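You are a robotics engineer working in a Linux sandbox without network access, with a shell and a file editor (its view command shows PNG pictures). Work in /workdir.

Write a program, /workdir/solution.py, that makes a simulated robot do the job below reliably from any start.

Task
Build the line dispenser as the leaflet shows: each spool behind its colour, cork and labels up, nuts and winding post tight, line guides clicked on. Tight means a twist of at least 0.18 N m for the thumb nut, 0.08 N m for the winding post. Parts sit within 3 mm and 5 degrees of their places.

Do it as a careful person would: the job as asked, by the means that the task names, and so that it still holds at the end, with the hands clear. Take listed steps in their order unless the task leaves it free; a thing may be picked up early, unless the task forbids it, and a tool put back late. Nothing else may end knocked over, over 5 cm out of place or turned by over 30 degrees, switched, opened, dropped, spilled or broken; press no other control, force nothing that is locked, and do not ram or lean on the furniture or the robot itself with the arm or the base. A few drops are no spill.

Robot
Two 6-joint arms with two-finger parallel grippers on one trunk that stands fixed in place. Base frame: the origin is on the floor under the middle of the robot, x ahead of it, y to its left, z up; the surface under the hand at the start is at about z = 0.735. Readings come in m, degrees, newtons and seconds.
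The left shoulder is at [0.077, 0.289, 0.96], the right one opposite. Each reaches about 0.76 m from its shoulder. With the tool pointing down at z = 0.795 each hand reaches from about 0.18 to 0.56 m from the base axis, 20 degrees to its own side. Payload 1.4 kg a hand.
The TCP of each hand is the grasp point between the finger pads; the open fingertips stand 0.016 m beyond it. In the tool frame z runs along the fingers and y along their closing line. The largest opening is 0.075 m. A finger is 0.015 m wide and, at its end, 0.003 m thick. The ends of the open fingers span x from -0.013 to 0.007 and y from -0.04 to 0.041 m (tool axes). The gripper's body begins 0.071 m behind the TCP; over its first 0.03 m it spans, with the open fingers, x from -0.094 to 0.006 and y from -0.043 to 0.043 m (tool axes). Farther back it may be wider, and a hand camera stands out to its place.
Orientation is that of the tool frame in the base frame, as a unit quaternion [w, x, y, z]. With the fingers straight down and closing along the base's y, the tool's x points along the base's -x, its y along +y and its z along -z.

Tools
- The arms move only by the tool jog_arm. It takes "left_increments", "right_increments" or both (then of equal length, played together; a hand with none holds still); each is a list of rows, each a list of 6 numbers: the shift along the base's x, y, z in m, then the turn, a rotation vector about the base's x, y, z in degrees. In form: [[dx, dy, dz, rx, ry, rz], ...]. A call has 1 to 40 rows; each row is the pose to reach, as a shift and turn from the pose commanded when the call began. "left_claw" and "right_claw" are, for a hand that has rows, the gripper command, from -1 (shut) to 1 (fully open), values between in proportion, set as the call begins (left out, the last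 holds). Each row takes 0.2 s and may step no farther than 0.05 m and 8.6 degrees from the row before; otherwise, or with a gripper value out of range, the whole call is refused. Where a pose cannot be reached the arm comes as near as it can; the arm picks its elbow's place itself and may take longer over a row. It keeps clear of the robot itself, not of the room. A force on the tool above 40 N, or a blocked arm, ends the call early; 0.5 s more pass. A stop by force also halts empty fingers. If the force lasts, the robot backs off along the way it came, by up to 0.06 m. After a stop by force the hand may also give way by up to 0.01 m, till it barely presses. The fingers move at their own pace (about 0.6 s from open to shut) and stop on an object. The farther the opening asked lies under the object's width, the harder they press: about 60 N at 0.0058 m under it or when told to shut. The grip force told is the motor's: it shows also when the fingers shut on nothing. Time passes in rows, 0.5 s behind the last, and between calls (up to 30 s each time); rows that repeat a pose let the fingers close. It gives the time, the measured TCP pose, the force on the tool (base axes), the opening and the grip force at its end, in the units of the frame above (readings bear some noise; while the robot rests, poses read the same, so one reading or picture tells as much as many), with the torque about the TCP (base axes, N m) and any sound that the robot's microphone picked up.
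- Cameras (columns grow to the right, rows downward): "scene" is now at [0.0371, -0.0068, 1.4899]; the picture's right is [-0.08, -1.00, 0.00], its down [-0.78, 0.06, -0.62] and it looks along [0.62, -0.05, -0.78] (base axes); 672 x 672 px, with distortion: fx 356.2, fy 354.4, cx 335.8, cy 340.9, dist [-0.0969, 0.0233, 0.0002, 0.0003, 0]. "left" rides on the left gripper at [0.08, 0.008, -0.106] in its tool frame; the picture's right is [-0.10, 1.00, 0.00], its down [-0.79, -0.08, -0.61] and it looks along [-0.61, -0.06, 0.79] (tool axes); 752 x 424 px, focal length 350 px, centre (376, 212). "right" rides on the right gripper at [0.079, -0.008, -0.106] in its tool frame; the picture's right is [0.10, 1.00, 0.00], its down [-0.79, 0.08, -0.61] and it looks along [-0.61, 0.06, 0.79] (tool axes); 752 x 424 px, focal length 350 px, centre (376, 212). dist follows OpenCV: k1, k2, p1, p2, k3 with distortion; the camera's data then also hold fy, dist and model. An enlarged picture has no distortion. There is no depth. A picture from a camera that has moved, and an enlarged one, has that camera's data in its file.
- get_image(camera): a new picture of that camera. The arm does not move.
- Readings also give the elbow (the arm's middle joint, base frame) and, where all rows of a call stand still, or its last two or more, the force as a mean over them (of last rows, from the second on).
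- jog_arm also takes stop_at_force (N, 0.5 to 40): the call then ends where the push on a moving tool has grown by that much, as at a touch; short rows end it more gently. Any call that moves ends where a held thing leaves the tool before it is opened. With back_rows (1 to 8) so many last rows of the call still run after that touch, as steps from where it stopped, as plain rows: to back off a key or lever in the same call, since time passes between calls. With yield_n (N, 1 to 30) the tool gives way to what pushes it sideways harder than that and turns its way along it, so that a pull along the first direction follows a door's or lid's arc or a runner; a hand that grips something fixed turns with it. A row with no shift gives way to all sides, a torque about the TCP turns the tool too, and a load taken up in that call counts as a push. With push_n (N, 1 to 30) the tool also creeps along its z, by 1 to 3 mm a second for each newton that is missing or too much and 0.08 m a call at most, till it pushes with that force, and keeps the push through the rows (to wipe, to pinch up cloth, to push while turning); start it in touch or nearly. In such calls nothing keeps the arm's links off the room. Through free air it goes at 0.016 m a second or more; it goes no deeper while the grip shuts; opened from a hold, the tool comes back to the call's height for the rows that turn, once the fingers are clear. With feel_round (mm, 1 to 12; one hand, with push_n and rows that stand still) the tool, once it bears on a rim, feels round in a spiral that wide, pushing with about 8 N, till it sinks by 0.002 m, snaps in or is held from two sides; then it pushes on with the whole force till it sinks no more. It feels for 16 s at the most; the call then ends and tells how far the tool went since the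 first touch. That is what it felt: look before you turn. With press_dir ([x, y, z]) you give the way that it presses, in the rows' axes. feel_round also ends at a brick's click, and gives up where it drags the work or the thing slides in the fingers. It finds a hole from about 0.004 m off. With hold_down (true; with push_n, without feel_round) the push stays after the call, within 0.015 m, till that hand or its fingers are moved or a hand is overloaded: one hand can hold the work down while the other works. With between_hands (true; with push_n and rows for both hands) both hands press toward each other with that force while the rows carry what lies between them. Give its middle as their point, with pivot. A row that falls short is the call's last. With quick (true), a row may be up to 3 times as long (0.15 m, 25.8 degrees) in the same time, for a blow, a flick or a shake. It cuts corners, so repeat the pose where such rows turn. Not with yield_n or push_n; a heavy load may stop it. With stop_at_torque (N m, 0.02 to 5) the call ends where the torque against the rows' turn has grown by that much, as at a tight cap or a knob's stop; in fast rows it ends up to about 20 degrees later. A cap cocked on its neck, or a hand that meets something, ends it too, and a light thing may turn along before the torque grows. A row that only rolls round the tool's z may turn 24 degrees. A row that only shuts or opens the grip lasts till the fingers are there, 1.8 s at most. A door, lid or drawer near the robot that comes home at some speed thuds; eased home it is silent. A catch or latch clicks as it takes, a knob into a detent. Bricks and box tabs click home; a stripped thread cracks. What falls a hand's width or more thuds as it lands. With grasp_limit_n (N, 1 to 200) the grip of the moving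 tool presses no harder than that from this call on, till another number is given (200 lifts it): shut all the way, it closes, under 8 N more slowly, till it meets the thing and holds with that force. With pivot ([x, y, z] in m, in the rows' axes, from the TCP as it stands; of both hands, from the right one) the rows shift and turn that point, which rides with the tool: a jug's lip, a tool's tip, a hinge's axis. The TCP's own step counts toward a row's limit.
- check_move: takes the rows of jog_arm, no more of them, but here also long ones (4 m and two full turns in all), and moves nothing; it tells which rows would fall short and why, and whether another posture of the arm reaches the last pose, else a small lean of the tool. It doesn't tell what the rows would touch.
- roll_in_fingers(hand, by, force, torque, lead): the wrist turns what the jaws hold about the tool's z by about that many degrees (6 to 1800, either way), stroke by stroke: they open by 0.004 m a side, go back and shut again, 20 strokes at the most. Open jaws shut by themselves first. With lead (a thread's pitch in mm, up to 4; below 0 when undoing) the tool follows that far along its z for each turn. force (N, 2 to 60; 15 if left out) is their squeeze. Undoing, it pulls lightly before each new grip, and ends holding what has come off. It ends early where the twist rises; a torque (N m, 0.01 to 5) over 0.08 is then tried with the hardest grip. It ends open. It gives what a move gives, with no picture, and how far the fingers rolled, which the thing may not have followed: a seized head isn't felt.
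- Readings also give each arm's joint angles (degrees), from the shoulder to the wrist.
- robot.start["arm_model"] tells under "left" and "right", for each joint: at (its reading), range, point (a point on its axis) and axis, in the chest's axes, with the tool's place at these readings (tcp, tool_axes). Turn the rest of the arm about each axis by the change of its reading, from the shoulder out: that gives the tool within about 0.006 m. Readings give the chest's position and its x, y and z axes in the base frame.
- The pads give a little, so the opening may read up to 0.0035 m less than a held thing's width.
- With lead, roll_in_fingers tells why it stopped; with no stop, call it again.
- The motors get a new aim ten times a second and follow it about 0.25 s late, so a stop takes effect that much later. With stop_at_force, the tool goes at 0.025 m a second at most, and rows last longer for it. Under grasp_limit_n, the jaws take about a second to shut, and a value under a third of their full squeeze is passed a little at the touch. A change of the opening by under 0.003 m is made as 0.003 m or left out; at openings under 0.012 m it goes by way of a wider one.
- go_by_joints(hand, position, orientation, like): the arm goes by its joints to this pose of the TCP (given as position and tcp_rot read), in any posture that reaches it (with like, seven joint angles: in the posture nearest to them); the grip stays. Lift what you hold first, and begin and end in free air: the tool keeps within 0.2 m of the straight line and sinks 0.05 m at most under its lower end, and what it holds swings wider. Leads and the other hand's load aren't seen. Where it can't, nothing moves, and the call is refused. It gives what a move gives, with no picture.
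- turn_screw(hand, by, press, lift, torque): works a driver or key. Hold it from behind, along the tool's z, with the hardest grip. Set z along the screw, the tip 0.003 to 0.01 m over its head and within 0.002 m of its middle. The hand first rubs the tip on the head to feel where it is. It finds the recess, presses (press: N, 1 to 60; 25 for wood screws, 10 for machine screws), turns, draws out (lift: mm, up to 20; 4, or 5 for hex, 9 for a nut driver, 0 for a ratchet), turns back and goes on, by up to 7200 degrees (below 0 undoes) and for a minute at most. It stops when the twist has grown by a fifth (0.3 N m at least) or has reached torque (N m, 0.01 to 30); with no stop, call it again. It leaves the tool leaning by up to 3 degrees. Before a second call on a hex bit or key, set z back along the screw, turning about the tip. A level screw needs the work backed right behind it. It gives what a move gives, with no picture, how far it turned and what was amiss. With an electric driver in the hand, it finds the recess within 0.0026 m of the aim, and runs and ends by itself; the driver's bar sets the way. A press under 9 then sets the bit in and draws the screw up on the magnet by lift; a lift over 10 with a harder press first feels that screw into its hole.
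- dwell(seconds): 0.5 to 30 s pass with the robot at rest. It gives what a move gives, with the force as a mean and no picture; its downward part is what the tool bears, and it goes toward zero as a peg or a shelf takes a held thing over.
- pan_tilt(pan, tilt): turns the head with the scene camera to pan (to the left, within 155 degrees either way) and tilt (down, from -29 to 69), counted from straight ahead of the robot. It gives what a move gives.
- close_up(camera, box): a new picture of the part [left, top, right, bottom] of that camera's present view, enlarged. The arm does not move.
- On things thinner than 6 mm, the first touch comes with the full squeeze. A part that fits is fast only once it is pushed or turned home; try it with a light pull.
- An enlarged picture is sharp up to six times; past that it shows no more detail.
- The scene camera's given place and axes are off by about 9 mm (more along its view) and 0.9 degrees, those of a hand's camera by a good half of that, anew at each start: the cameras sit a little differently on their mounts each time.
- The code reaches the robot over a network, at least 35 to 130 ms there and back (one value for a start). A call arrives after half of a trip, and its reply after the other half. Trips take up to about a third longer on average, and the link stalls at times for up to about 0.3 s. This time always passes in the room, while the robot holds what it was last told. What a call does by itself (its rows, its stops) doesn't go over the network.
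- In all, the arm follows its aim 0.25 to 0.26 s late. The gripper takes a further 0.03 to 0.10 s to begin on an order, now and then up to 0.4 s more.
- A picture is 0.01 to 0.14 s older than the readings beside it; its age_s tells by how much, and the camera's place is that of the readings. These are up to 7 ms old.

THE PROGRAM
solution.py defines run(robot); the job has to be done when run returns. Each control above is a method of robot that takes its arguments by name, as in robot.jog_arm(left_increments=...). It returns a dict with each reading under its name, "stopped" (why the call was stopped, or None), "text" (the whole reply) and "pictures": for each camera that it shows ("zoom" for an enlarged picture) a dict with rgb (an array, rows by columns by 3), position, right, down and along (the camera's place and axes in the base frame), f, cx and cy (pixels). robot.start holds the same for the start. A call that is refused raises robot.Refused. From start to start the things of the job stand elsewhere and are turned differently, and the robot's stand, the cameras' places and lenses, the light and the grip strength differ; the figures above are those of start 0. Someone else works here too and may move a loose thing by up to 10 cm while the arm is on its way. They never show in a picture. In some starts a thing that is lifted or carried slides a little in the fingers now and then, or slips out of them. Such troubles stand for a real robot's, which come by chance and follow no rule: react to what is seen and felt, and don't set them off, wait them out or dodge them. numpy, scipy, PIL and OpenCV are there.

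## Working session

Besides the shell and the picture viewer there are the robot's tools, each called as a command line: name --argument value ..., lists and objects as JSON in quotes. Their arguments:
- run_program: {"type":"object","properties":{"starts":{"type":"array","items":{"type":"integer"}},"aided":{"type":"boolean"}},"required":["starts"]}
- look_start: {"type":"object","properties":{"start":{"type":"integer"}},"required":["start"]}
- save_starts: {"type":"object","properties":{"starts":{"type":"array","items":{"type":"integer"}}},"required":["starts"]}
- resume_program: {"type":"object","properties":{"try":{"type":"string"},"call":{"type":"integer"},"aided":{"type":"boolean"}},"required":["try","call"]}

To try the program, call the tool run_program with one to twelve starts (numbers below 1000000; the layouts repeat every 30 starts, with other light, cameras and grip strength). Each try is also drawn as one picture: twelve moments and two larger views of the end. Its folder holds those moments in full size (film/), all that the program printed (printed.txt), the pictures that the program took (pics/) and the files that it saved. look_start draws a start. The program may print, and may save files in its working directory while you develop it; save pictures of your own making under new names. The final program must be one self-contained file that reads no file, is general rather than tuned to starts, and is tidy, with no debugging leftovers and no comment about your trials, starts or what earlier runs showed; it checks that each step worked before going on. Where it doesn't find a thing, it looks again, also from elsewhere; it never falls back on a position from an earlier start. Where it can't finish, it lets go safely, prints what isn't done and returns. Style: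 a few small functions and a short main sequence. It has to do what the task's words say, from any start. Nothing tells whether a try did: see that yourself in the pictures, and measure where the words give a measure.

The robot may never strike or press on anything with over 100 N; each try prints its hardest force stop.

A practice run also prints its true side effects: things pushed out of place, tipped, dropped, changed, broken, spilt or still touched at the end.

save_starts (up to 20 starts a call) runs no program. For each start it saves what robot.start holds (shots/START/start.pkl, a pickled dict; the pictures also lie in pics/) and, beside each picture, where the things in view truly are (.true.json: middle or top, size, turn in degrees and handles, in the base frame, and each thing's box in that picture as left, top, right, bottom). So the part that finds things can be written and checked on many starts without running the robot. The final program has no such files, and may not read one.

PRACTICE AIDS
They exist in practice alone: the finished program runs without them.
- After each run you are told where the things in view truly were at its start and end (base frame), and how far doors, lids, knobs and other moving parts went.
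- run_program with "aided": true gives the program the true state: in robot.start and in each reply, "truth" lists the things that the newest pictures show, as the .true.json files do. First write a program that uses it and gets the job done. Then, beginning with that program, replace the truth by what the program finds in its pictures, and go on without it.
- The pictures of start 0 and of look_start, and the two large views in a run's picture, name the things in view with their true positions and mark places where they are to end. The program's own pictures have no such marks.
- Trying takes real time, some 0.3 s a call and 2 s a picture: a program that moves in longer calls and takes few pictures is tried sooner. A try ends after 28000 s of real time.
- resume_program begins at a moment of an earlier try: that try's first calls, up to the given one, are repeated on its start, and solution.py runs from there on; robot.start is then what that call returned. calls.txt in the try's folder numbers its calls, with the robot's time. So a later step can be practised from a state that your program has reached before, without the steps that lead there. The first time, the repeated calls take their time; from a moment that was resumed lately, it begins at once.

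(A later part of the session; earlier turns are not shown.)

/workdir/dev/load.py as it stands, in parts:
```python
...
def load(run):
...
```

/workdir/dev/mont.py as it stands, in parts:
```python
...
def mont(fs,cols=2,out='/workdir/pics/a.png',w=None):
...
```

```bash
cd /workdir/dev; cat vis1.py; cat rec.py load.py mont.py; cat e5.py e6.py; cat t4.py
```

```text
def unit(v):
    v=np.asarray(v,float); return v/norm(v,axis=-1,keepdims=True)
def opponent(rgb):
    L=np.log(rgb+10)
    return np.stack([L.mean(-1),L[...,0]-L[...,1],L[...,1]-L[...,2]],-1)
def pose(R,p):
    T=np.eye(4); T[:3,:3]=R; T[:3,3]=p; return T
inv=np.linalg.inv
def apply(T,P): return np.asarray(P)@T[:3,:3].T+T[:3,3]
class View:
    def __init__(s,pic):
        s.rgb=pic['rgb'].astype(np.float32)
        s.T=pose(Rot.from_matrix(np.array([pic['right'],pic['down'],pic['along']]).T).as_matrix(),pic['position'])
        s.f=pic['f']; s.c=np.array([pic['cx'],pic['cy']])-0.5
        s.h,s.w=s.rgb.shape[:2]
        o=opponent(cv2.GaussianBlur(s.rgb,(0,0),1.0))
        t=o[::4,::4].reshape(-1,3)
        t=t[(t[:,0]>4.2)&(abs(t[:,1]+.16)<.13)&(abs(t[:,2]+.16)<.13)]
        s.table=np.median(t,0) if len(t)>50 else np.array([5.1,-.12,-.13])
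        s.o=o-s.table.astype(np.float32)
    def px(s,X):
        return X[...,:2]/np.maximum(X[...,2:],1e-3)*s.f+s.c
    def sample(s,img,uv):
        uv=uv.astype(np.float32)
        return cv2.remap(img,uv[...,0],uv[...,1],cv2.INTER_LINEAR,borderMode=cv2.BORDER_CONSTANT,borderValue=(np.nan,)*3)
def classes(o):
    l,a,b=np.moveaxis(o,-1,0)
    with np.errstate(invalid='ignore'):
        return dict(table=(a+b<.13)&(a+b>-.25)&(l>-.9),pale=(a+b>.17)&(a<.26)&(b<.35)&(l>-.6),blue=a+b<-.3,yellow=(b>.62)&(a>.1),red=(a>.29)&(b<.62))
SLOT=np.array([-.092,-.012,.068]); LAB=(.028,-.0497,-.03685); PT=.010; RHO=.0023
def rect_edges(x0,x1,y0,y1,z,step,gap):
    P,N=[],[]
    for a,b,n in (((x0,y0),(x1,y0),(0,-1)),((x1,y0),(x1,y1),(1,0)),((x1,y1),(x0,y1),(0,1)),((x0,y1),(x0,y0),(-1,0))):
        a,b=np.array(a),np.array(b); L=norm(b-a)
        for t in np.linspace(gap/L,1-gap/L,max(3,int(L/step))):
            P.append([*(a+(b-a)*t),z]); N.append([*n,0])
    return np.array(P),np.array(N,float)
def plate_model(eye):
    P,N=rect_edges(-.14,.14,-.065,.065,0,.005,.005)
    far=np.sum((eye-P)*N,1)<0; P,N=P[far],N[far]
    Tn=np.cross([0,0,1],N); P=P-RHO*(N+[0,0,1]); out=unit(np.cross(Tn,eye-P))
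    out=[(P+RHO*out,Tn,out,(.25,.13,.16),(.4,.06,.08))]
    for x,d,sd in zip(SLOT,((-.5,-.35,-.5),(-.3,.1,.8),(-.75,.25,.18)),((.2,.15,.18),(.2,.06,.3),(.25,.11,.14))):
        P,N=rect_edges(x-LAB[0],x+LAB[0],LAB[1],LAB[2],0,.003,.002)
        out.append((P,np.cross([0,0,1],N),N,d,sd))
    return out
def find_edges(v,T,group,reach,gap=2,win=3):
    P,Tn,N,want,spread=group
    X=apply(T,P); uv=v.px(X)
    t=unit(v.px(X+1e-4*Tn@T[:3,:3].T)-uv); n=np.c_[t[:,1],-t[:,0]]
    n*=np.sign(np.sum(n*(v.px(X+1e-4*N@T[:3,:3].T)-uv),1,keepdims=True)+1e-12)
    pad=gap+win; s=np.arange(-reach-pad,reach+pad+1)
    at=uv[:,None]+n[:,None]*s[None,:,None]
    prof=sum(v.sample(v.rgb,at+k*t[:,None]) for k in(-1,0,1))/3
    M=2*reach+1
    side=lambda k0:sum(prof[:,k0+k:k0+k+M] for k in range(win))/win
    a,b=side(0+1),side(pad+gap)
    d=opponent(a)-opponent(b)
    miss=np.sum(((d-want)/spread)**2,-1)
    e=a-b; e2=np.sum(e*e,-1)+1e-6
    g=[np.sum((prof[:,pad+k-1:pad+k-1+M]-prof[:,pad+k+1:pad+k+1+M])*e,-1)/np.sqrt(e2) for k in(-1,0,1)]
    with np.errstate(invalid='ignore'):
        good=(miss<7)&(g[1]>=g[0])&(g[1]>=g[2])&(g[1]>.25*np.sqrt(e2))&(X[:,2:]>.02)
    score=np.where(good,np.sqrt(np.abs(g[1]))*np.exp(-miss/8-.5*(s[pad:-pad]/(reach+1))**2),0)
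    k=score.argmax(1); i=np.arange(len(k)); ok=score[i,k]>0
    g0,g1,g2=(x[i,k] for x in g)
    off=k-reach+.5*(g0-g2)/np.minimum(g0-2*g1+g2,-1e-6)
    return P[ok],(uv+n*off[:,None])[ok],n[ok],d[i,k][ok]
def nudge(T,x):
    return pose(T[:3,:3]@cv2.Rodrigues(x[3:])[0],T[:3,3]+T[:3,:3]@x[:3])
def fit(v,T,model,sigma,reaches,T0=None):
    T0=T.copy() if T0 is None else T0
    for reach in reaches:
        found=[find_edges(v,T,g,reach) for g in model(inv(T)[:3,3])]
        P,uv,n,_=(np.concatenate(x) for x in zip(*found))
        if len(P)<6: return T,dict(n=0,rms=9,found=found,cov=np.eye(6),r=np.zeros(len(P)))
        for c in np.geomspace(max(reach/2,.8),max(reach/8,.6),5):
            X=apply(T,P); r=np.sum((v.px(X)-uv)*n,1)
            g=np.c_[n,-np.sum(n*X[:,:2],1)/X[:,2]]*v.f/X[:,2:]@T[:3,:3]
            J=np.c_[g,np.cross(P,g)]; w=1/(1+(r/c)**2)**2/c**2
            D=inv(T0)@T; x0=np.r_[D[:3,3],cv2.Rodrigues(D[:3,:3])[0].ravel()]
            H=J.T@(J*w[:,None])+np.diag(1/sigma**2)
            T=nudge(T,-np.linalg.solve(H,J.T@(w*r)+x0/sigma**2))
    inl=abs(r)<1.5
    return T,dict(n=int(inl.sum()),rms=float(np.sqrt(np.mean(r[inl]**2))) if inl.any() else 9,found=found,cov=inv(H),r=r)
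def coarse_plate(v,T,span,turns,cell=.002):
    """T: plate in camera. search in plane"""
    gx=np.arange(-.16-span,.16+span,cell); gy=np.arange(-.085-span,.085+span,cell)
    x,y=np.meshgrid(np.arange(-.16,.16,cell),np.arange(-.085,.085,cell))
    ins=(abs(x)<.14)&(abs(y)<.065); lab=[(abs(x-c)<LAB[0])&(y>LAB[1])&(y<LAB[2]) for c in SLOT]
    tm=dict(table=np.where(ins,-1,.5),pale=np.where(ins,.3,-1)-1.*sum(lab),blue=4.*lab[0],yellow=4.*lab[1],red=4.*lab[2])
    best=(-1e9,T)
    G=np.stack([*np.meshgrid(gx,gy),np.zeros((len(gy),len(gx)))],-1)
    for a in turns:
        Ta=T@pose(rot([0,0,a]),[0,0,0])
        C=classes(v.sample(v.o,v.px(apply(Ta,G))))
        sc=sum(cv2.matchTemplate(C[k].astype(np.float32),tm[k].astype(np.float32),cv2.TM_CCORR) for k in tm)
        _,m,_,(i,j)=cv2.minMaxLoc(sc)
        if m>best[0]: best=(m,Ta@pose(np.eye(3),[i*cell-span,j*cell-span,0]))
    return best[1],best[0]
def draw(v,T,model,info=None):
    im=v.rgb[:,:,::-1].astype(np.uint8).copy()
    for g in model(inv(T)[:3,3]):
        for u in v.px(apply(T,g[0])):
            if np.all(abs(u)<3000): cv2.circle(im,(int(u[0]*16),int(u[1]*16)),12,(0,0,255),-1,cv2.LINE_AA,4)
    if info:
        for u,r in zip(np.concatenate([f[1] for f in info['found']]),info['r']): cv2.circle(im,(int(u[0]*16),int(u[1]*16)),16,(0,255,0) if abs(r)<1.5 else (255,0,255),-1,cv2.LINE_AA,4)
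    return im

# ---- development recorder ----
import pickle as _pk, time as _tm
class Rec:
    def __init__(s, robot, verbose=False):
        s.r=robot; s.start=robot.start; s.Refused=robot.Refused; s.log=[]; s.verbose=verbose; s.tag=''
        s.log.append(('start',{},s.strip(robot.start),''))
    def strip(s,res):
        d={k:v for k,v in res.items() if k!='pictures'}
        d['pictures']={c:{k:v for k,v in p.items() if k!='rgb'} for c,p in (res.get('pictures') or {}).items()}
        return d
    def __getattr__(s,name):
        f=getattr(s.r,name)
        def g(**kw):
            try: res=f(**kw)
            except s.Refused as e:
                s.log.append((name,kw,{'refused':str(e)},s.tag)); raise
            s.log.append((name,kw,s.strip(res),s.tag))
            if s.verbose: print('##',len(s.log)-1,name,res['text'])
            return res
        return g
    def save(s):
        _pk.dump(s.log,open('log.pkl','wb'))
import pickle,glob,cv2,os,numpy as np
def load(run):
    run=run if os.path.isdir(run) else glob.glob(f'/workdir/runs/{int(run):03d}_*')[0]
    log=pickle.load(open(run+'/log.pkl','rb'))
    fs=[f for f in sorted(glob.glob(run+'/pics/*.png'),key=lambda f:int(os.path.basename(f).split('_')[0])) if not os.path.basename(f).startswith('000_') and os.path.exists(f[:-4]+'.json')]
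    out=[];k=0;last=log[0][2]
    for i,(n,kw,r,tag) in enumerate(log):
        if 'left_position' in r: last=r
        if i and r.get('pictures'):
            for c,p in r['pictures'].items():
                if k>=len(fs): break
                assert fs[k].endswith(c+'.png'),(fs[k],c)
                out.append(dict(i=i,file=fs[k],pic=p,cam=kw.get('camera'),tag=tag,state=last,truth=r.get('truth'),kind=c)); k+=1
    return log,out
def pic(e):
    p=dict(e['pic']); p['rgb']=cv2.imread(e['file'])[:,:,::-1].copy(); return p
import sys,cv2,numpy as np
def mont(fs,cols=2,out='/workdir/pics/a.png',w=None):
    ims=[cv2.imread(f) if isinstance(f,str) else f for f in fs]
    if w: ims=[cv2.resize(i,(w,int(round(i.shape[0]*w/i.shape[1]))),interpolation=cv2.INTER_AREA) for i in ims]
    for i,f in enumerate(fs):
        if isinstance(f,str): cv2.putText(ims[i],f.split('/')[-1][:-4],(4,16),0,0.55,(0,0,255),2)
    W=max(i.shape[1] for i in ims); rows=[]
    for k in range(0,len(ims),cols):
        row=ims[k:k+cols]; H=max(i.shape[0] for i in row)
        c=np.zeros((H,W*cols,3),np.uint8)
        for j,i in enumerate(row): c[:i.shape[0],j*W:j*W+i.shape[1]]=i
        rows.append(c)
    cv2.imwrite(out,np.vstack(rows))
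if __name__=='__main__':
    mont(sys.argv[3:],int(sys.argv[1]),w=int(sys.argv[2]) or None)
def run(robot):
    robot=Rec(robot)
    try: main(robot)
    finally: robot.save()
def jrows(a,qs,**kw):
    rows=[]
    for q in qs:
        pc,Rc=a.ch.fk(q)[:2]; rows.append(np.r_[pc-a.pc,rvec(Rc@a.Rc.T)])
    return a.rows(rows,**kw)
def main(robot):
    a=Arm(robot,'right')
    rng=np.random.default_rng(1)
    for p,roll in (([.33,-.02,.83],20),([.30,-.2,.78],-30),([.28,.08,.84],0)):
        p=np.array(p); R=a.ori(p,roll)
        a.shift(p+[0,0,.03]-a.p,rvec(R@a.R.T))
        for A,prof in ((np.array([1.5,4.5,3.5,2.8,2.2,2.2]),[.5,1,1,.8,.6,.4,.2,0,0]),(np.array([1.5,4.5,3.5,2.8,2.2,2.2]),[.3,.6,1,1,.8,.6,.45,.3,.18,.09,.03,0,0])):
            lag=np.zeros(6)
            for it in range(7):
                pt=p+(rng.normal(0,.0015,3) if it>2 else 0)
                qt=a.ch.ik(pt,R,a.q); s=np.sign(a.ch.ik(pt-[0,0,.01],R,qt)-qt); s[[0,4,5]]=1
                if it==0: lag=s*PLAY
                jrows(a,[qt+lag-s*A*t for t in prof])
                print(it,(a.p-pt)*1e3,rvec(a.R@R.T),qt+lag-a.q)
                lag=qt+lag-a.q
            p0=a.p.copy(); out=[]
            for k in range(4):
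                a.shift([0,0,-.004],step=.002); out.append(((a.p-p0)*1e3).round(1))
            print('  down',*out)
def run(robot):
    robot=Rec(robot)
    try: main(robot)
    finally: robot.save()
def main(robot):
    A={k:Arm(robot,k) for k in('left','right')}
    for a in A.values():
        sg=1 if a.side=='left' else -1
        p=np.array([0.30,0.27*sg,0.87]); R=rot([0,22,0])@DOWN; print(a.ok(p,R))
        a.shift(p-a.p,rvec(R@a.R.T),hold=2); print(a.q)
        for claw in (1,.33,-.33,-1):
            a.shift([0,0,0],claw=claw,hold=2); robot.tag='f'; robot.get_image(camera=a.side)
        p=np.array([0.20,0.54*sg,0.95]); R=a.ori(p)
        a.shift(p-a.p,rvec(R@a.R.T),claw=1)
    robot.pan_tilt(pan=0,tilt=58); robot.tag='s'
    robot.get_image(camera='scene')
    for box in ([40,150,360,470],[312,150,632,470]): robot.close_up(camera='scene',box=box)
exec(open('base1.py').read()); exec(open('vis1.py').read())
import pickle; from mont import mont; from load import *
def tips(v,C,w,dbg=None):
    out=[]
    for sg in(-1,1):
        x,y=np.meshgrid(np.arange(.028,-.022,-.0002),sg*(w/2+np.arange(-.018,.022,.0002)),indexing='ij')
        uv=v.px(apply(inv(C),np.stack([x,y,np.full_like(x,.016)],-1)))
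        L=np.nan_to_num(v.sample(v.rgb,uv).mean(-1),nan=255)
        m=(L<(np.percentile(L,3)+np.median(L[:60]))/2).astype(np.uint8)
        if dbg is not None: dbg.append(np.dstack([L,L,np.where(m,255,L)]).astype(np.uint8))
        n,lab=cv2.connectedComponents(m); k=np.bincount(lab[m>0]).argmax(); m=lab==k
        top=np.nonzero(m.sum(1)>=5)[0][0]; col=np.nonzero(m[top+4])[0].mean()
        out.append(v.px(apply(inv(C),[x[top,0],np.interp(col,range(len(y[0])),y[0]),.016])))
        if m[top+4].sum()>25 or top==0: return None
    return np.array(out)
def tri(v,C,t,w):
    r=np.c_[(t-v.c)/v.f,[1,1]]@C[:3,:3].T
    k=np.linalg.lstsq(np.c_[-r[0],r[1]],[0,w,0],rcond=None)[0]
    return C[:3,3]+(k[0]*r[0]+k[1]*r[1])/2,k[1]*r[1]-k[0]*r[0]
log,P=load(7); F=[e for e in P if e['tag']=='f']
for e in F[:4]:
    v=View(pic(e)); d=e['state']; H=pose(quat(d['left_tcp_rot']),d['left_position']); C=inv(H)@v.T; w=d['left_width']
    t=tips(v,C,w); print(w,t is not None and (norm(t[0]-t[1])/v.f*1e3,tri(v,C,t,w+.003)[0]*1e3))
R=[];dbg=[]
for s in range(30):
    d=pickle.load(open(f'../shots/{s}/start.pkl','rb'))
    for side in('left','right'):
        v=View(d['pictures'][side]); H=pose(quat(d[side+'_tcp_rot']),d[side+'_position']); C=inv(H)@v.T
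        w=d[side+'_width']
        try: t=tips(v,C,w,dbg)
        except Exception as e: t=None
        if t is None: continue
        mid,b=tri(v,C,t,w+.003)
        R.append(np.r_[mid*1e3,b*1e3,C[:3,3]*1e3,side=='left',v.f])
R=np.array(R); print(len(R)); print(np.median(R,0)); print(R.mean(0)); print(R.std(0)); print(R[:6])
for k in(0,1): print(R[R[:,9]==k].mean(0))
mont(dbg[:32],16,w=100)
```

```bash
cd /workdir/dev; ls ../runs/009_start0/pics; cat fm.py; python -c "
from mont import mont
import glob
fs=sorted(glob.glob('/workdir/runs/009_start0/pics/*.png'))
print(fs)
"; cat ../dump.py; cat ../shots/0/pics/000_scene.true.json | head -60
```

```text
000_left.json
000_left.png
000_right.json
000_right.png
000_scene.json
000_scene.png
003_left.json
003_left.png
006_left.json
006_left.png
008_left.json
008_left.png
010_left.json
010_left.png
015_right.json
015_right.png
018_right.json
018_right.png
020_right.json
020_right.png
022_right.json
022_right.png
026_scene.json
026_scene.png
027_zoom.json
027_zoom.png
028_zoom.json
028_zoom.png
exec(open('base1.py').read()); exec(open('vis1.py').read())
import pickle; from mont import mont; from load import *
from scipy.optimize import least_squares
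log,P=load(7); F=[e for e in P if e['tag']=='f']
def mkv(p,d,side):
    v=View(p); H=pose(quat(d[side+'_tcp_rot']),d[side+'_position']); return [v,inv(v.T)@H,inv(v.T)@H,d[side+'_width']]
V=[mkv(pic(e),e['state'],'left') for e in F[0:6:2]]
# epipolar triangulation for a first model
v,T,_,w=V[0]; C=inv(T); C=pose(np.eye(3),[-.0022,.0025,.0025])@C
def scan(v,C,ang,sg,w):
    d=np.array([-np.sin(ang),0,np.cos(ang)]); t=np.arange(-1.1,1.1,.001)
    G=C[:3,3]+.1*(d+t[:,None]*[0,1,0]); L=np.nan_to_num(v.sample(v.rgb,v.px(apply(inv(C),G))[None])[0].mean(-1),nan=200)
    m=L<85; e=np.nonzero(np.diff(m.astype(int)))[0]; e=t[e]
    return e
for ang in np.radians(np.arange(33,66,2.5)):
    a=scan(V[0][0],C,ang,1,.075); b=scan(V[1][0],C,ang,1,.038)
    if len(a)==4 and len(b)==4:
        k=.0185/abs(a-b); d=np.array([-np.sin(ang),0,np.cos(ang)])
        print(round(np.degrees(ang),1),*[((C[:3,3]+k[i]*(d+[0,a[i],0])-[0,.0375*np.sign(i-1.5),0])*1e3).round(1) for i in range(4)])
    else: print(np.degrees(ang),a,b)
['/workdir/runs/009_start0/pics/000_left.png', '/workdir/runs/009_start0/pics/000_right.png', '/workdir/runs/009_start0/pics/000_scene.png', '/workdir/runs/009_start0/pics/003_left.png', '/workdir/runs/009_start0/pics/006_left.png', '/workdir/runs/009_start0/pics/008_left.png', '/workdir/runs/009_start0/pics/010_left.png', '/workdir/runs/009_start0/pics/015_right.png', '/workdir/runs/009_start0/pics/018_right.png', '/workdir/runs/009_start0/pics/020_right.png', '/workdir/runs/009_start0/pics/022_right.png', '/workdir/runs/009_start0/pics/026_scene.png', '/workdir/runs/009_start0/pics/027_zoom.png', '/workdir/runs/009_start0/pics/028_zoom.png']
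import json,pickle
for s in range(30):
    T={}
    for c in ('scene','left','right'):
        for t in json.load(open(f'shots/{s}/pics/000_{c}.true.json'))['things']:
            T[(t['name'],tuple(t['centre']))]=t
    d=pickle.load(open(f'shots/{s}/start.pkl','rb'))
    out=f"{s:2d} "
    for n in ('dispenser base','fittings tray','suture spool','brake disc','winding post'):
        out+=n.split()[-1][:3]+':'
        for (nn,c),t in T.items():
            if nn==n:
                out+=f"({c[0]:.2f},{c[1]:.2f}"+(f",{t['yaw']:.0f}" if n in('dispenser base','fittings tray') else '')+(f" T{t['tilt']}" if t['tilt'] else '')+')'
        out+=' '
    b=[t for (n,c),t in T.items() if n=='dispenser base'][0]
    print(out,b['foot_top_z'],{n for n,c in T}-{'dispenser base','fittings tray','suture spool','brake disc','winding post','thumb nut','line guide'}, d['head pan, tilt'])
{"time_s": 0.0, "things": [{"name": "dispenser base", "centre": [0.594, 0.046, 0.769], "size": [0.28, 0.13, 0.068], "yaw": -77.0, "tilt": 0, "foot_top_z": [0.735, 0.803], "box": [254, 324, 358, 387]}, {"name": "brake disc", "centre": [0.441, 0.266, 0.74], "size": [0.037, 0.037, 0.01], "yaw": 13.0, "tilt": 0, "foot_top_z": [0.735, 0.745], "box": [194, 410, 209, 424]}, {"name": "suture spool", "centre": [0.656, 0.267, 0.749], "size": [0.052, 0.052, 0.028], "yaw": -114.0, "tilt": 0, "foot_top_z": [0.735, 0.763]}, {"name": "brake disc", "centre": [0.447, -0.003, 0.74], "size": [0.037, 0.037, 0.01], "yaw": -73.0, "tilt": 0, "foot_top_z": [0.735, 0.745], "box": [311, 397, 328, 413]}, {"name": "suture spool", "centre": [0.602, 0.354, 0.749], "size": [0.052, 0.052, 0.028], "yaw": -99.0, "tilt": 0, "foot_top_z": [0.735, 0.763], "box": [165, 347, 190, 370]}, {"name": "suture spool", "centre": [0.49, 0.338, 0.749],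 "size": [0.052, 0.052, 0.028], "yaw": -89.0, "tilt": 0, "foot_top_z": [0.735, 0.763], "box": [161, 383, 188, 409]}, {"name": "thumb nut", "centre": [0.626, -0.243, 0.747], "size": [0.027, 0.027, 0.016], "yaw": -24.0, "tilt": 0, "foot_top_z": [0.739, 0.755], "box": [401, 332, 412, 342]}, {"name": "line guide", "centre": [0.544, -0.207, 0.755], "size": [0.018, 0.014, 0.033], "yaw": -106.0, "tilt": 0, "foot_top_z": [0.739, 0.772], "box": [395, 358, 403, 368]}, {"name": "thumb nut", "centre": [0.597, -0.307, 0.747], "size": [0.027, 0.027, 0.016], "yaw": -24.0, "tilt": 0, "foot_top_z": [0.739, 0.755], "box": [427, 338, 439, 349]}, {"name": "line guide", "centre": [0.523, -0.254, 0.755], "size": [0.018, 0.014, 0.033], "yaw": -126.0, "tilt": 0, "foot_top_z": [0.739, 0.772], "box": [415, 363, 425, 374]}, {"name": "thumb nut", "centre": [0.569, -0.371, 0.747], "size": [0.027, 0.027, 0.016], "yaw": -24.0, "tilt": 0, "foot_top_z": [0.739, 0.755], "box": [454, 345, 465, 356]}, {"name": "line guide", "centre": [0.501, -0.301, 0.755], "size": [0.018, 0.014, 0.033], "yaw": -109.0, "tilt": 0, "foot_top_z": [0.739, 0.772], "box": [435, 370, 445, 380]}, {"name": "winding post", "centre": [0.485, -0.35, 0.77], "size": [0.02, 0.02, 0.062], "yaw": -24.0, "tilt": 0, "foot_top_z": [0.739, 0.801], "box": [456, 365, 469, 385]}, {"name": "fittings tray", "centre": [0.55, -0.291, 0.74], "size": [0.24, 0.2, 0.01], "yaw": -114.0, "tilt": 0, "foot_top_z": [0.735, 0.745], "box": [376, 322, 481, 408]}]}
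```

View /workdir/start0/pics/000_scene.png

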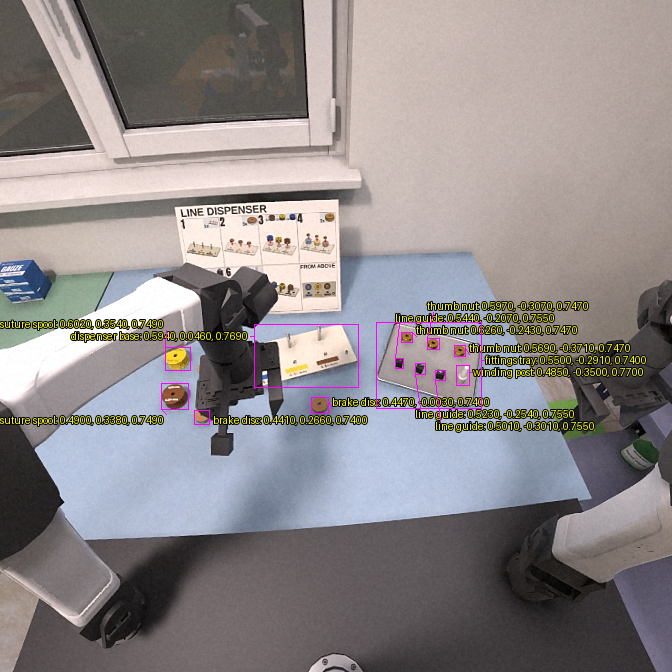

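```bash
cd /workdir/dev; python mont.py 3 620 ../runs/009_start0/pics/026_scene.png ../runs/009_start0/pics/027_zoom.png ../runs/009_start0/pics/028_zoom.png ../runs/009_start22/pics/026_scene.png ../runs/009_start22/pics/027_zoom.png ../runs/009_start22/pics/028_zoom.png; cd ..; python dump.py | cut -c1-230
```

```text
 0 bas:(0.59,0.05,-77) tra:(0.55,-0.29,-114) spo:(0.66,0.27)(0.60,0.35)(0.49,0.34) dis:(0.44,0.27)(0.45,-0.00) pos:(0.48,-0.35)  [0.735, 0.803] set() [-4.7, 51.7]
 1 bas:(0.43,0.14,-143) tra:(0.44,-0.23,-67) spo:(0.54,0.45)(0.45,0.42) dis:(0.38,0.33)(0.53,0.33)(0.45,0.34) pos:(0.44,-0.32)  [0.735, 0.803] set() [5.9, 66.2]
 2 bas:(0.47,0.14,-178) tra: spo:(0.58,0.32)(0.66,0.38)(0.47,0.36) dis:(0.55,0.43)(0.69,0.12)(0.41,0.26) pos:(0.47,-0.17)  [0.735, 0.803] set() [12.2, 64.1]
 3 bas:(0.46,0.03,-114) tra:(0.46,-0.38,-79) spo:(0.54,0.29)(0.62,0.28)(0.45,0.25) dis:(0.25,0.25)(0.66,0.20)(0.62,0.07) pos:(0.44,-0.46)  [0.735, 0.803] set() [-9.5, 66.0]
 4 bas:(0.42,-0.21,168) tra:(0.44,-0.45,-85) spo:(0.44,0.03)(0.55,0.10)(0.43,0.12) dis:(0.57,-0.01)(0.66,-0.21)(0.61,0.22) pos:(0.41,-0.54)  [0.735, 0.803] set() [-12.1, 63.4]
 5 bas:(0.50,0.10,-8) tra:(0.57,-0.33,-62) spo:(0.59,0.31)(0.78,0.31)(0.45,0.23) dis:(0.69,0.18)(0.71,0.04)(0.51,-0.09) pos:(0.57,-0.42)  [0.735, 0.803] set() [-1.7, 64.6]
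 6 bas:(0.32,-0.02,-15) tra:(0.41,-0.32,-120) spo:(0.40,0.22)(0.59,0.23)(0.50,0.28) dis:(0.59,0.01)(0.72,0.39)(0.57,0.33) pos:(0.34,-0.37)  [0.735, 0.803] set() [-2.1, 62.6]
 7 bas:(0.50,0.10,-13) tra:(0.53,-0.23,-125) spo:(0.54,0.31)(0.66,0.31)(0.40,0.33) dis:(0.48,0.45)(0.58,0.40)(0.77,0.32) pos:(0.46,-0.28)  [0.735, 0.803] set() [12.1, 57.7]
 8 bas:(0.43,0.21,177) tra:(0.49,-0.14,-66) spo:(0.55,0.39)(0.74,0.36)(0.46,0.45) dis:(0.60,0.09)(0.64,0.28)(0.34,0.44) pos:(0.49,-0.23)  [0.735, 0.803] set() [10.7, 64.0]
 9 bas:(0.50,0.04,-88) tra:(0.45,-0.29,-87) spo:(0.54,0.33)(0.58,0.24)(0.41,0.25) dis:(0.63,-0.07)(0.55,0.41)(0.67,0.06) pos:(0.42,-0.37)  [0.735, 0.803] set() [-2.0, 57.4]
10 bas:(0.50,0.04,-91) tra:(0.55,-0.31,-114) spo:(0.54,0.31)(0.76,0.26)(0.37,0.34) dis:(0.68,0.08)(0.38,-0.10)(0.58,0.43) pos:(0.49,-0.36)  [0.735, 0.803] set() [4.1, 63.8]
11 bas:(0.59,0.02,-110) tra:(0.51,-0.38,-86) spo:(0.59,0.23)(0.66,0.32)(0.48,0.29) dis:(0.37,-0.08)(0.44,0.06)(0.76,0.23) pos:(0.48,-0.46)  [0.735, 0.803] set() [-10.9, 60.6]
12 bas:(0.37,0.16,-160) tra:(0.52,-0.15,-111) spo:(0.47,0.42)(0.43,0.56) dis:(0.64,0.35)(0.59,0.26) pos:(0.45,-0.21)  [0.735, 0.803] set() [18.2, 59.5]
13 bas:(0.39,-0.18,-174) tra:(0.49,-0.53,-124) spo:(0.55,0.15)(0.66,0.03)(0.42,0.02) dis:(0.63,-0.11)(0.62,0.19)(0.61,-0.26) pos:(0.41,-0.58)  [0.735, 0.803] set() [-22.5, 60.9]
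14 bas:(0.43,0.14,9) tra:(0.53,-0.13,-102) spo:(0.47,0.38)(0.67,0.54)(0.53,0.52) dis:(0.56,0.32)(0.65,0.20)(0.42,0.28) pos:(0.48,-0.20)  [0.735, 0.803] set() [19.3, 63.9]
15 bas:(0.48,0.09,-94) tra:(0.50,-0.23,-76) spo:(0.55,0.37)(0.76,0.33)(0.46,0.35) dis:(0.34,0.12)(0.67,0.24)(0.59,-0.01) pos:(0.48,-0.32)  [0.735, 0.803] set() [8.5, 61.7]
16 bas:(0.61,0.06,-66) tra:(0.54,-0.30,-87) spo:(0.59,0.31)(0.62,0.41)(0.53,0.42) dis:(0.68,0.48)(0.46,0.30)(0.44,0.05) pos:(0.50,-0.38)  [0.735, 0.803] set() [5.2, 51.3]
17 bas:(0.53,0.10,-87) tra:(0.42,-0.29,-114) spo:(0.55,0.33)(0.64,0.39)(0.36,0.23) dis:(0.39,0.11)(0.55,0.46)(0.61,0.46) pos:(0.35,-0.34)  [0.735, 0.803] set() [2.1, 58.6]
18 bas:(0.49,-0.18,173) tra:(0.49,-0.47,-92) spo:(0.57,0.05)(0.68,0.18)(0.56,0.15) dis:(0.38,-0.02)(0.49,0.29)(0.72,-0.02) pos:(0.45,-0.54)  [0.735, 0.803] set() [-9.6, 58.3]
19 bas:(0.55,-0.02,-154) tra:(0.49,-0.30,-78) spo:(0.46,0.22)(0.64,0.31)(0.47,0.31) dis:(0.28,0.17)(0.64,0.19)(0.46,0.43) pos:(0.47,-0.39)  [0.735, 0.803] set() [1.7, 59.4]
20 bas:(0.65,0.09,-82) tra:(0.54,-0.25,-125) spo:(0.60,0.35)(0.69,0.33)(0.50,0.30) dis:(0.80,0.25)(0.46,0.01)(0.38,0.20) pos:(0.47,-0.30)  [0.735, 0.803] set() [-0.5, 53.3]
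21 bas:(0.53,0.02,68) tra:(0.52,-0.35,-99) spo:(0.59,0.22)(0.69,0.27)(0.45,0.23) dis:(0.61,0.37)(0.52,0.26)(0.69,-0.06) pos:(0.47,-0.42)  [0.735, 0.803] set() [-6.3, 59.8]
22 bas:(0.39,0.12,25) tra:(0.49,-0.17,-63) spo:(0.59,0.46)(0.77,0.45)(0.49,0.44) dis:(0.42,0.34)(0.55,0.32)(0.63,0.29) pos:(0.50,-0.26)  [0.735, 0.803] set() [10.8, 60.9]
23 bas:(0.54,0.06,-26) tra:(0.45,-0.21,-82) spo:(0.61,0.31)(0.33,0.41) dis:(0.44,0.49)(0.68,0.33) pos:(0.42,-0.29)  [0.735, 0.803] set() [12.8, 63.0]
24 bas:(0.49,0.02,-71) tra:(0.52,-0.35,-78) spo:(0.54,0.31)(0.74,0.31)(0.45,0.33) dis:(0.50,0.22)(0.58,0.22)(0.64,0.17) pos:(0.50,-0.43)  [0.735, 0.803] set() [-0.3, 55.6]
25 bas:(0.49,0.14,-9) tra:(0.55,-0.26,-70) spo:(0.56,0.28)(0.73,0.26)(0.51,0.40) dis:(0.38,0.29)(0.41,0.00) pos:(0.54,-0.35)  [0.735, 0.803] set() [6.0, 49.3]
26 bas:(0.49,0.06,-24) tra:(0.54,-0.27,-110) spo:(0.59,0.40)(0.73,0.29)(0.41,0.38) dis:(0.42,0.27)(0.69,0.18)(0.71,0.04) pos:(0.48,-0.33)  [0.735, 0.803] set() [3.6, 61.3]
27 bas:(0.51,0.06,1) tra:(0.54,-0.20,-94) spo:(0.63,0.37)(0.42,0.38) dis:(0.29,0.38)(0.60,0.22)(0.44,0.22) pos:(0.49,-0.28)  [0.735, 0.803] set() [8.8, 51.0]
28 bas:(0.57,0.10,-103) tra:(0.48,-0.22,-72) spo:(0.44,0.31)(0.59,0.47)(0.33,0.31) dis:(0.45,0.43)(0.35,0.06)(0.46,0.50) pos:(0.47,-0.30)  [0.735, 0.803] set() [10.2, 54.4]
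29 bas:(0.60,-0.07,-92) tra:(0.41,-0.28,-91) spo:(0.46,0.15)(0.61,0.24)(0.52,0.30) dis:(0.47,-0.07)(0.41,0.06)(0.49,0.05) pos:(0.37,-0.36)  [0.735, 0.803] set() [-6.7, 56.2]
```

View /workdir/pics/a.png

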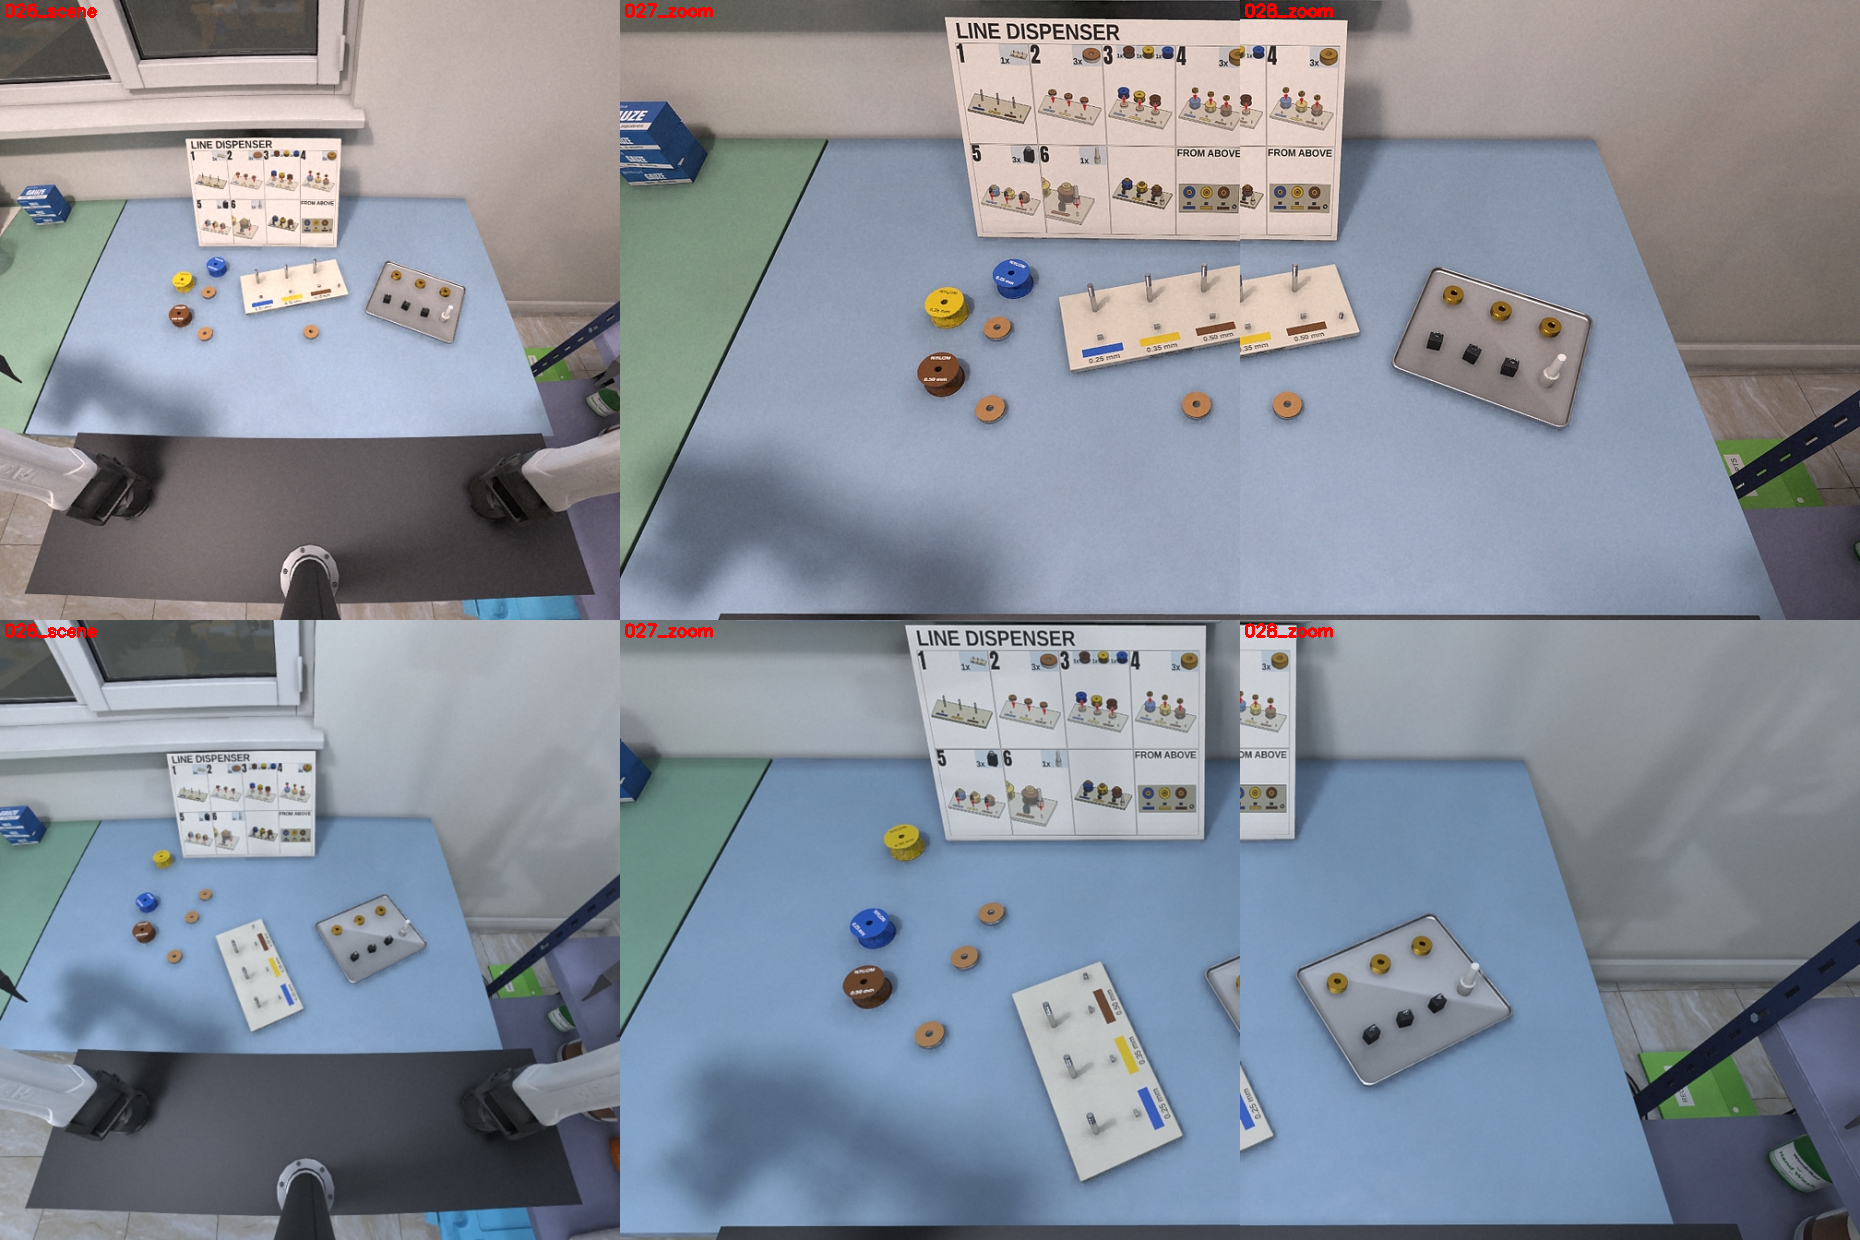

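```bash
cd /workdir/dev; python mont.py 2 752 ../runs/009_start0/pics/003_left.png ../runs/009_start0/pics/010_left.png ../runs/009_start13/pics/015_right.png ../runs/009_start13/pics/020_right.png; python t4.py
```

```text
0.075 (np.float64(560.188920409433), array([ 8.01, -2.6 , 13.  ]))
0.075 (np.float64(559.6501379262724), array([ 8.01, -2.64, 13.17]))
0.038 (np.float64(294.34824548960876), array([ 7.9 , -2.39, 13.  ]))
0.038 (np.float64(293.91145810641797), array([ 7.93, -2.46, 13.29]))
34
[   6.96    0.24   13.08   -0.14   77.96   -0.09   79.39    7.05 -106.48    1.    349.8 ]
[   7.25    0.42   12.81   -0.63   77.77   -0.34   79.46    2.26 -106.23    0.65  349.8 ]
[5.12 3.24 5.58 3.41 0.94 1.82 0.48 7.42 0.51 0.48 0.  ]
[[  10.      2.65    6.25   -2.67   77.77   -1.65   79.29    8.57 -106.72    1.    349.8 ]
 [   5.02   -6.83   13.39   -1.98   77.93   -1.23   78.89    7.7  -106.65    1.    349.8 ]
 [   5.65   -0.25    8.97   -0.93   77.98   -0.6    79.96   -7.4  -105.91    0.    349.8 ]
 [  -6.01    3.73   22.05    0.29   77.9     0.19   78.43    6.75 -105.29    1.    349.8 ]
 [  10.77   -3.05   11.94   -0.29   78.     -0.17   79.5    -7.97 -105.56    0.    349.8 ]
 [   7.91   -0.61   16.32    0.15   78.      0.09   79.79    7.46 -106.3     1.    349.8 ]]
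[   9.4    -0.24   11.52   -0.85   77.44   -0.38   79.41   -7.76 -105.66    0.    349.8 ]
[   6.08    0.78   13.51   -0.51   77.95   -0.31   79.48    7.72 -106.54    1.    349.8 ][ WARN:0@0.058] global loadsave.cpp:275 findDecoder imread_('../runs/009_start13/pics/020_right.png'): can't open/read file: check file path/integrity
Traceback (most recent call last):
  File "/workdir/dev/mont.py", line 15, in <module>
    mont(sys.argv[3:],int(sys.argv[1]),w=int(sys.argv[2]) or None)
    ~~~~^^^^^^^^^^^^^^^^^^^^^^^^^^^^^^^^^^^^^^^^^^^^^^^^^^^^^^^^^^
  File "/workdir/dev/mont.py", line 4, in mont
    if w: ims=[cv2.resize(i,(w,int(round(i.shape[0]*w/i.shape[1]))),interpolation=cv2.INTER_AREA) for i in ims]
                                         ^^^^^^^
AttributeError: 'NoneType' object has no attribute 'shape'
```

```bash
cd /workdir/dev; python mont.py 2 752 ../runs/009_start0/pics/003_left.png ../runs/009_start0/pics/010_left.png ../runs/009_start13/pics/015_right.png ../runs/009_start13/pics/020_right.png; cp ../pics/a.png ../pics/b.png
```

```text
[ WARN:0@0.055] global loadsave.cpp:275 findDecoder imread_('../runs/009_start13/pics/020_right.png'): can't open/read file: check file path/integrity
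Traceback (most recent call last):
  File "/workdir/dev/mont.py", line 15, in <module>
    mont(sys.argv[3:],int(sys.argv[1]),w=int(sys.argv[2]) or None)
    ~~~~^^^^^^^^^^^^^^^^^^^^^^^^^^^^^^^^^^^^^^^^^^^^^^^^^^^^^^^^^^
  File "/workdir/dev/mont.py", line 4, in mont
    if w: ims=[cv2.resize(i,(w,int(round(i.shape[0]*w/i.shape[1]))),interpolation=cv2.INTER_AREA) for i in ims]
                                         ^^^^^^^
AttributeError: 'NoneType' object has no attribute 'shape'
```

View /workdir/pics/b.png

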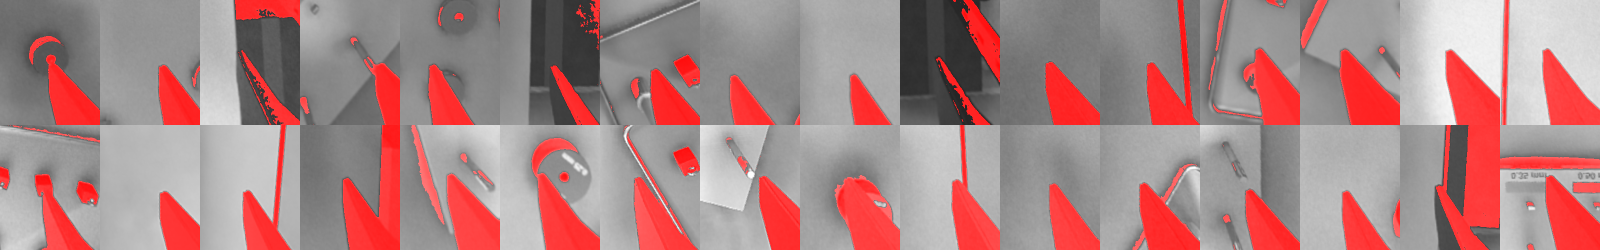

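```bash
cd /workdir/dev; cat > v.py <<'E'
from load import *; from mont import mont
fs=[]
for r in ('009_start0','009_start13'):
    log,P=load('/workdir/runs/'+r); F=[e for e in P if e['tag']=='f']
    fs+=[F[i]['file'] for i in ((0,3) if r.endswith('t0') else (4,6))]
mont(fs,2)
E
python v.py
```

```text
(no output)
```

View /workdir/pics/a.png

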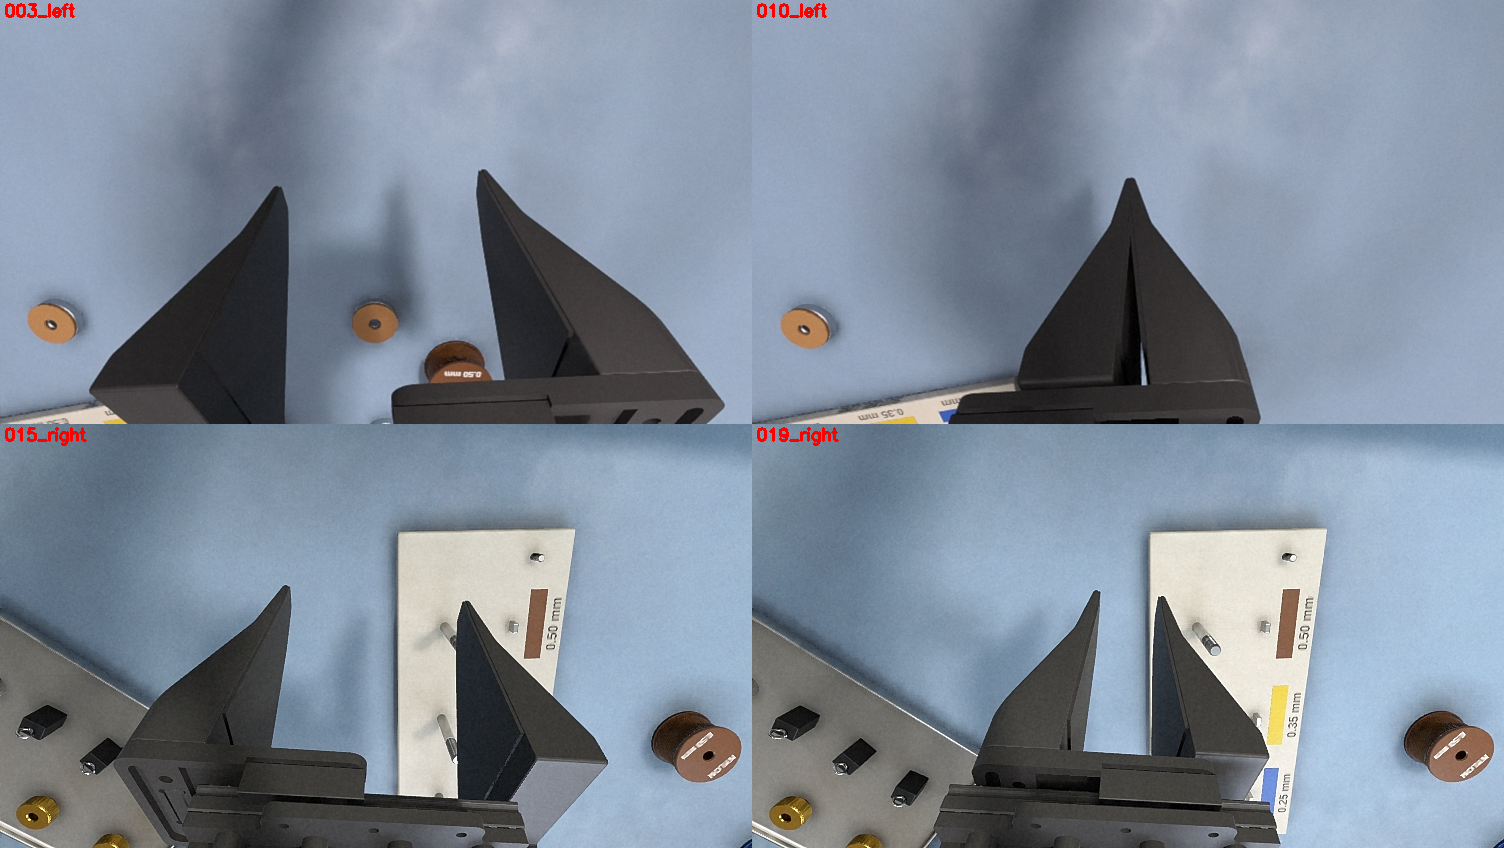

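```bash
cd /workdir/dev; cat > v.py <<'E'
from load import *; from mont import mont
log,P=load(5)
print([(i,e['tag'],e['kind']) for i,e in enumerate(P)])
E
python v.py
```

```text
[(0, '', 'scene'), (1, '', 'zoom'), (2, '', 'zoom'), (3, 'plate', 'left'), (4, 'plate', 'left'), (5, 'plate', 'left'), (6, 'plate2', 'left'), (7, 'plate2', 'left'), (8, 'plate2', 'left'), (9, 'plate', 'left'), (10, 'plate', 'left'), (11, 'plate', 'left'), (12, 'plate', 'left'), (13, 'plate2', 'left'), (14, 'plate2', 'left'), (15, 'plate2', 'left'), (16, 'plate', 'left'), (17, 'plate', 'left'), (18, 'plate', 'left'), (19, 'plate', 'left'), (20, 'plate', 'left'), (21, 'brake disc', 'left'), (22, 'brake disc', 'left'), (23, 'suture spool', 'left'), (24, 'suture spool', 'left'), (25, 'suture spool', 'left'), (26, 'plate', 'right'), (27, 'plate', 'right'), (28, 'plate', 'right'), (29, 'plate2', 'right'), (30, 'plate2', 'right'), (31, 'plate2', 'right'), (32, 'plate', 'right'), (33, 'plate', 'right'), (34, 'plate', 'right'), (35, 'plate', 'right'), (36, 'plate2', 'right'), (37, 'plate2', 'right'), (38, 'plate2', 'right'), (39, 'plate', 'right'), (40, 'plate', 'right'), (41, 'plate', 'right'), (42, 'plate', 'right'), (43, 'plate', 'right'), (44, 'thumb nut', 'right'), (45, 'thumb nut', 'right'), (46, 'thumb nut', 'right'), (47, 'line guide', 'right'), (48, 'line guide', 'right'), (49, 'line guide', 'right'), (50, 'winding post', 'right')]
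```

```bash
cd /workdir/dev; cat > v.py <<'E'
from load import *; from mont import mont
log,P=load(5)
ims=[cv2.resize(cv2.imread(P[i]['file'])[20:260,226:526],None,fx=1.6,fy=1.6,interpolation=cv2.INTER_CUBIC) for i in (21,23,24,25,44,47,48,50)]
mont(ims,4)
E
python v.py
```

```text
(no output)
```

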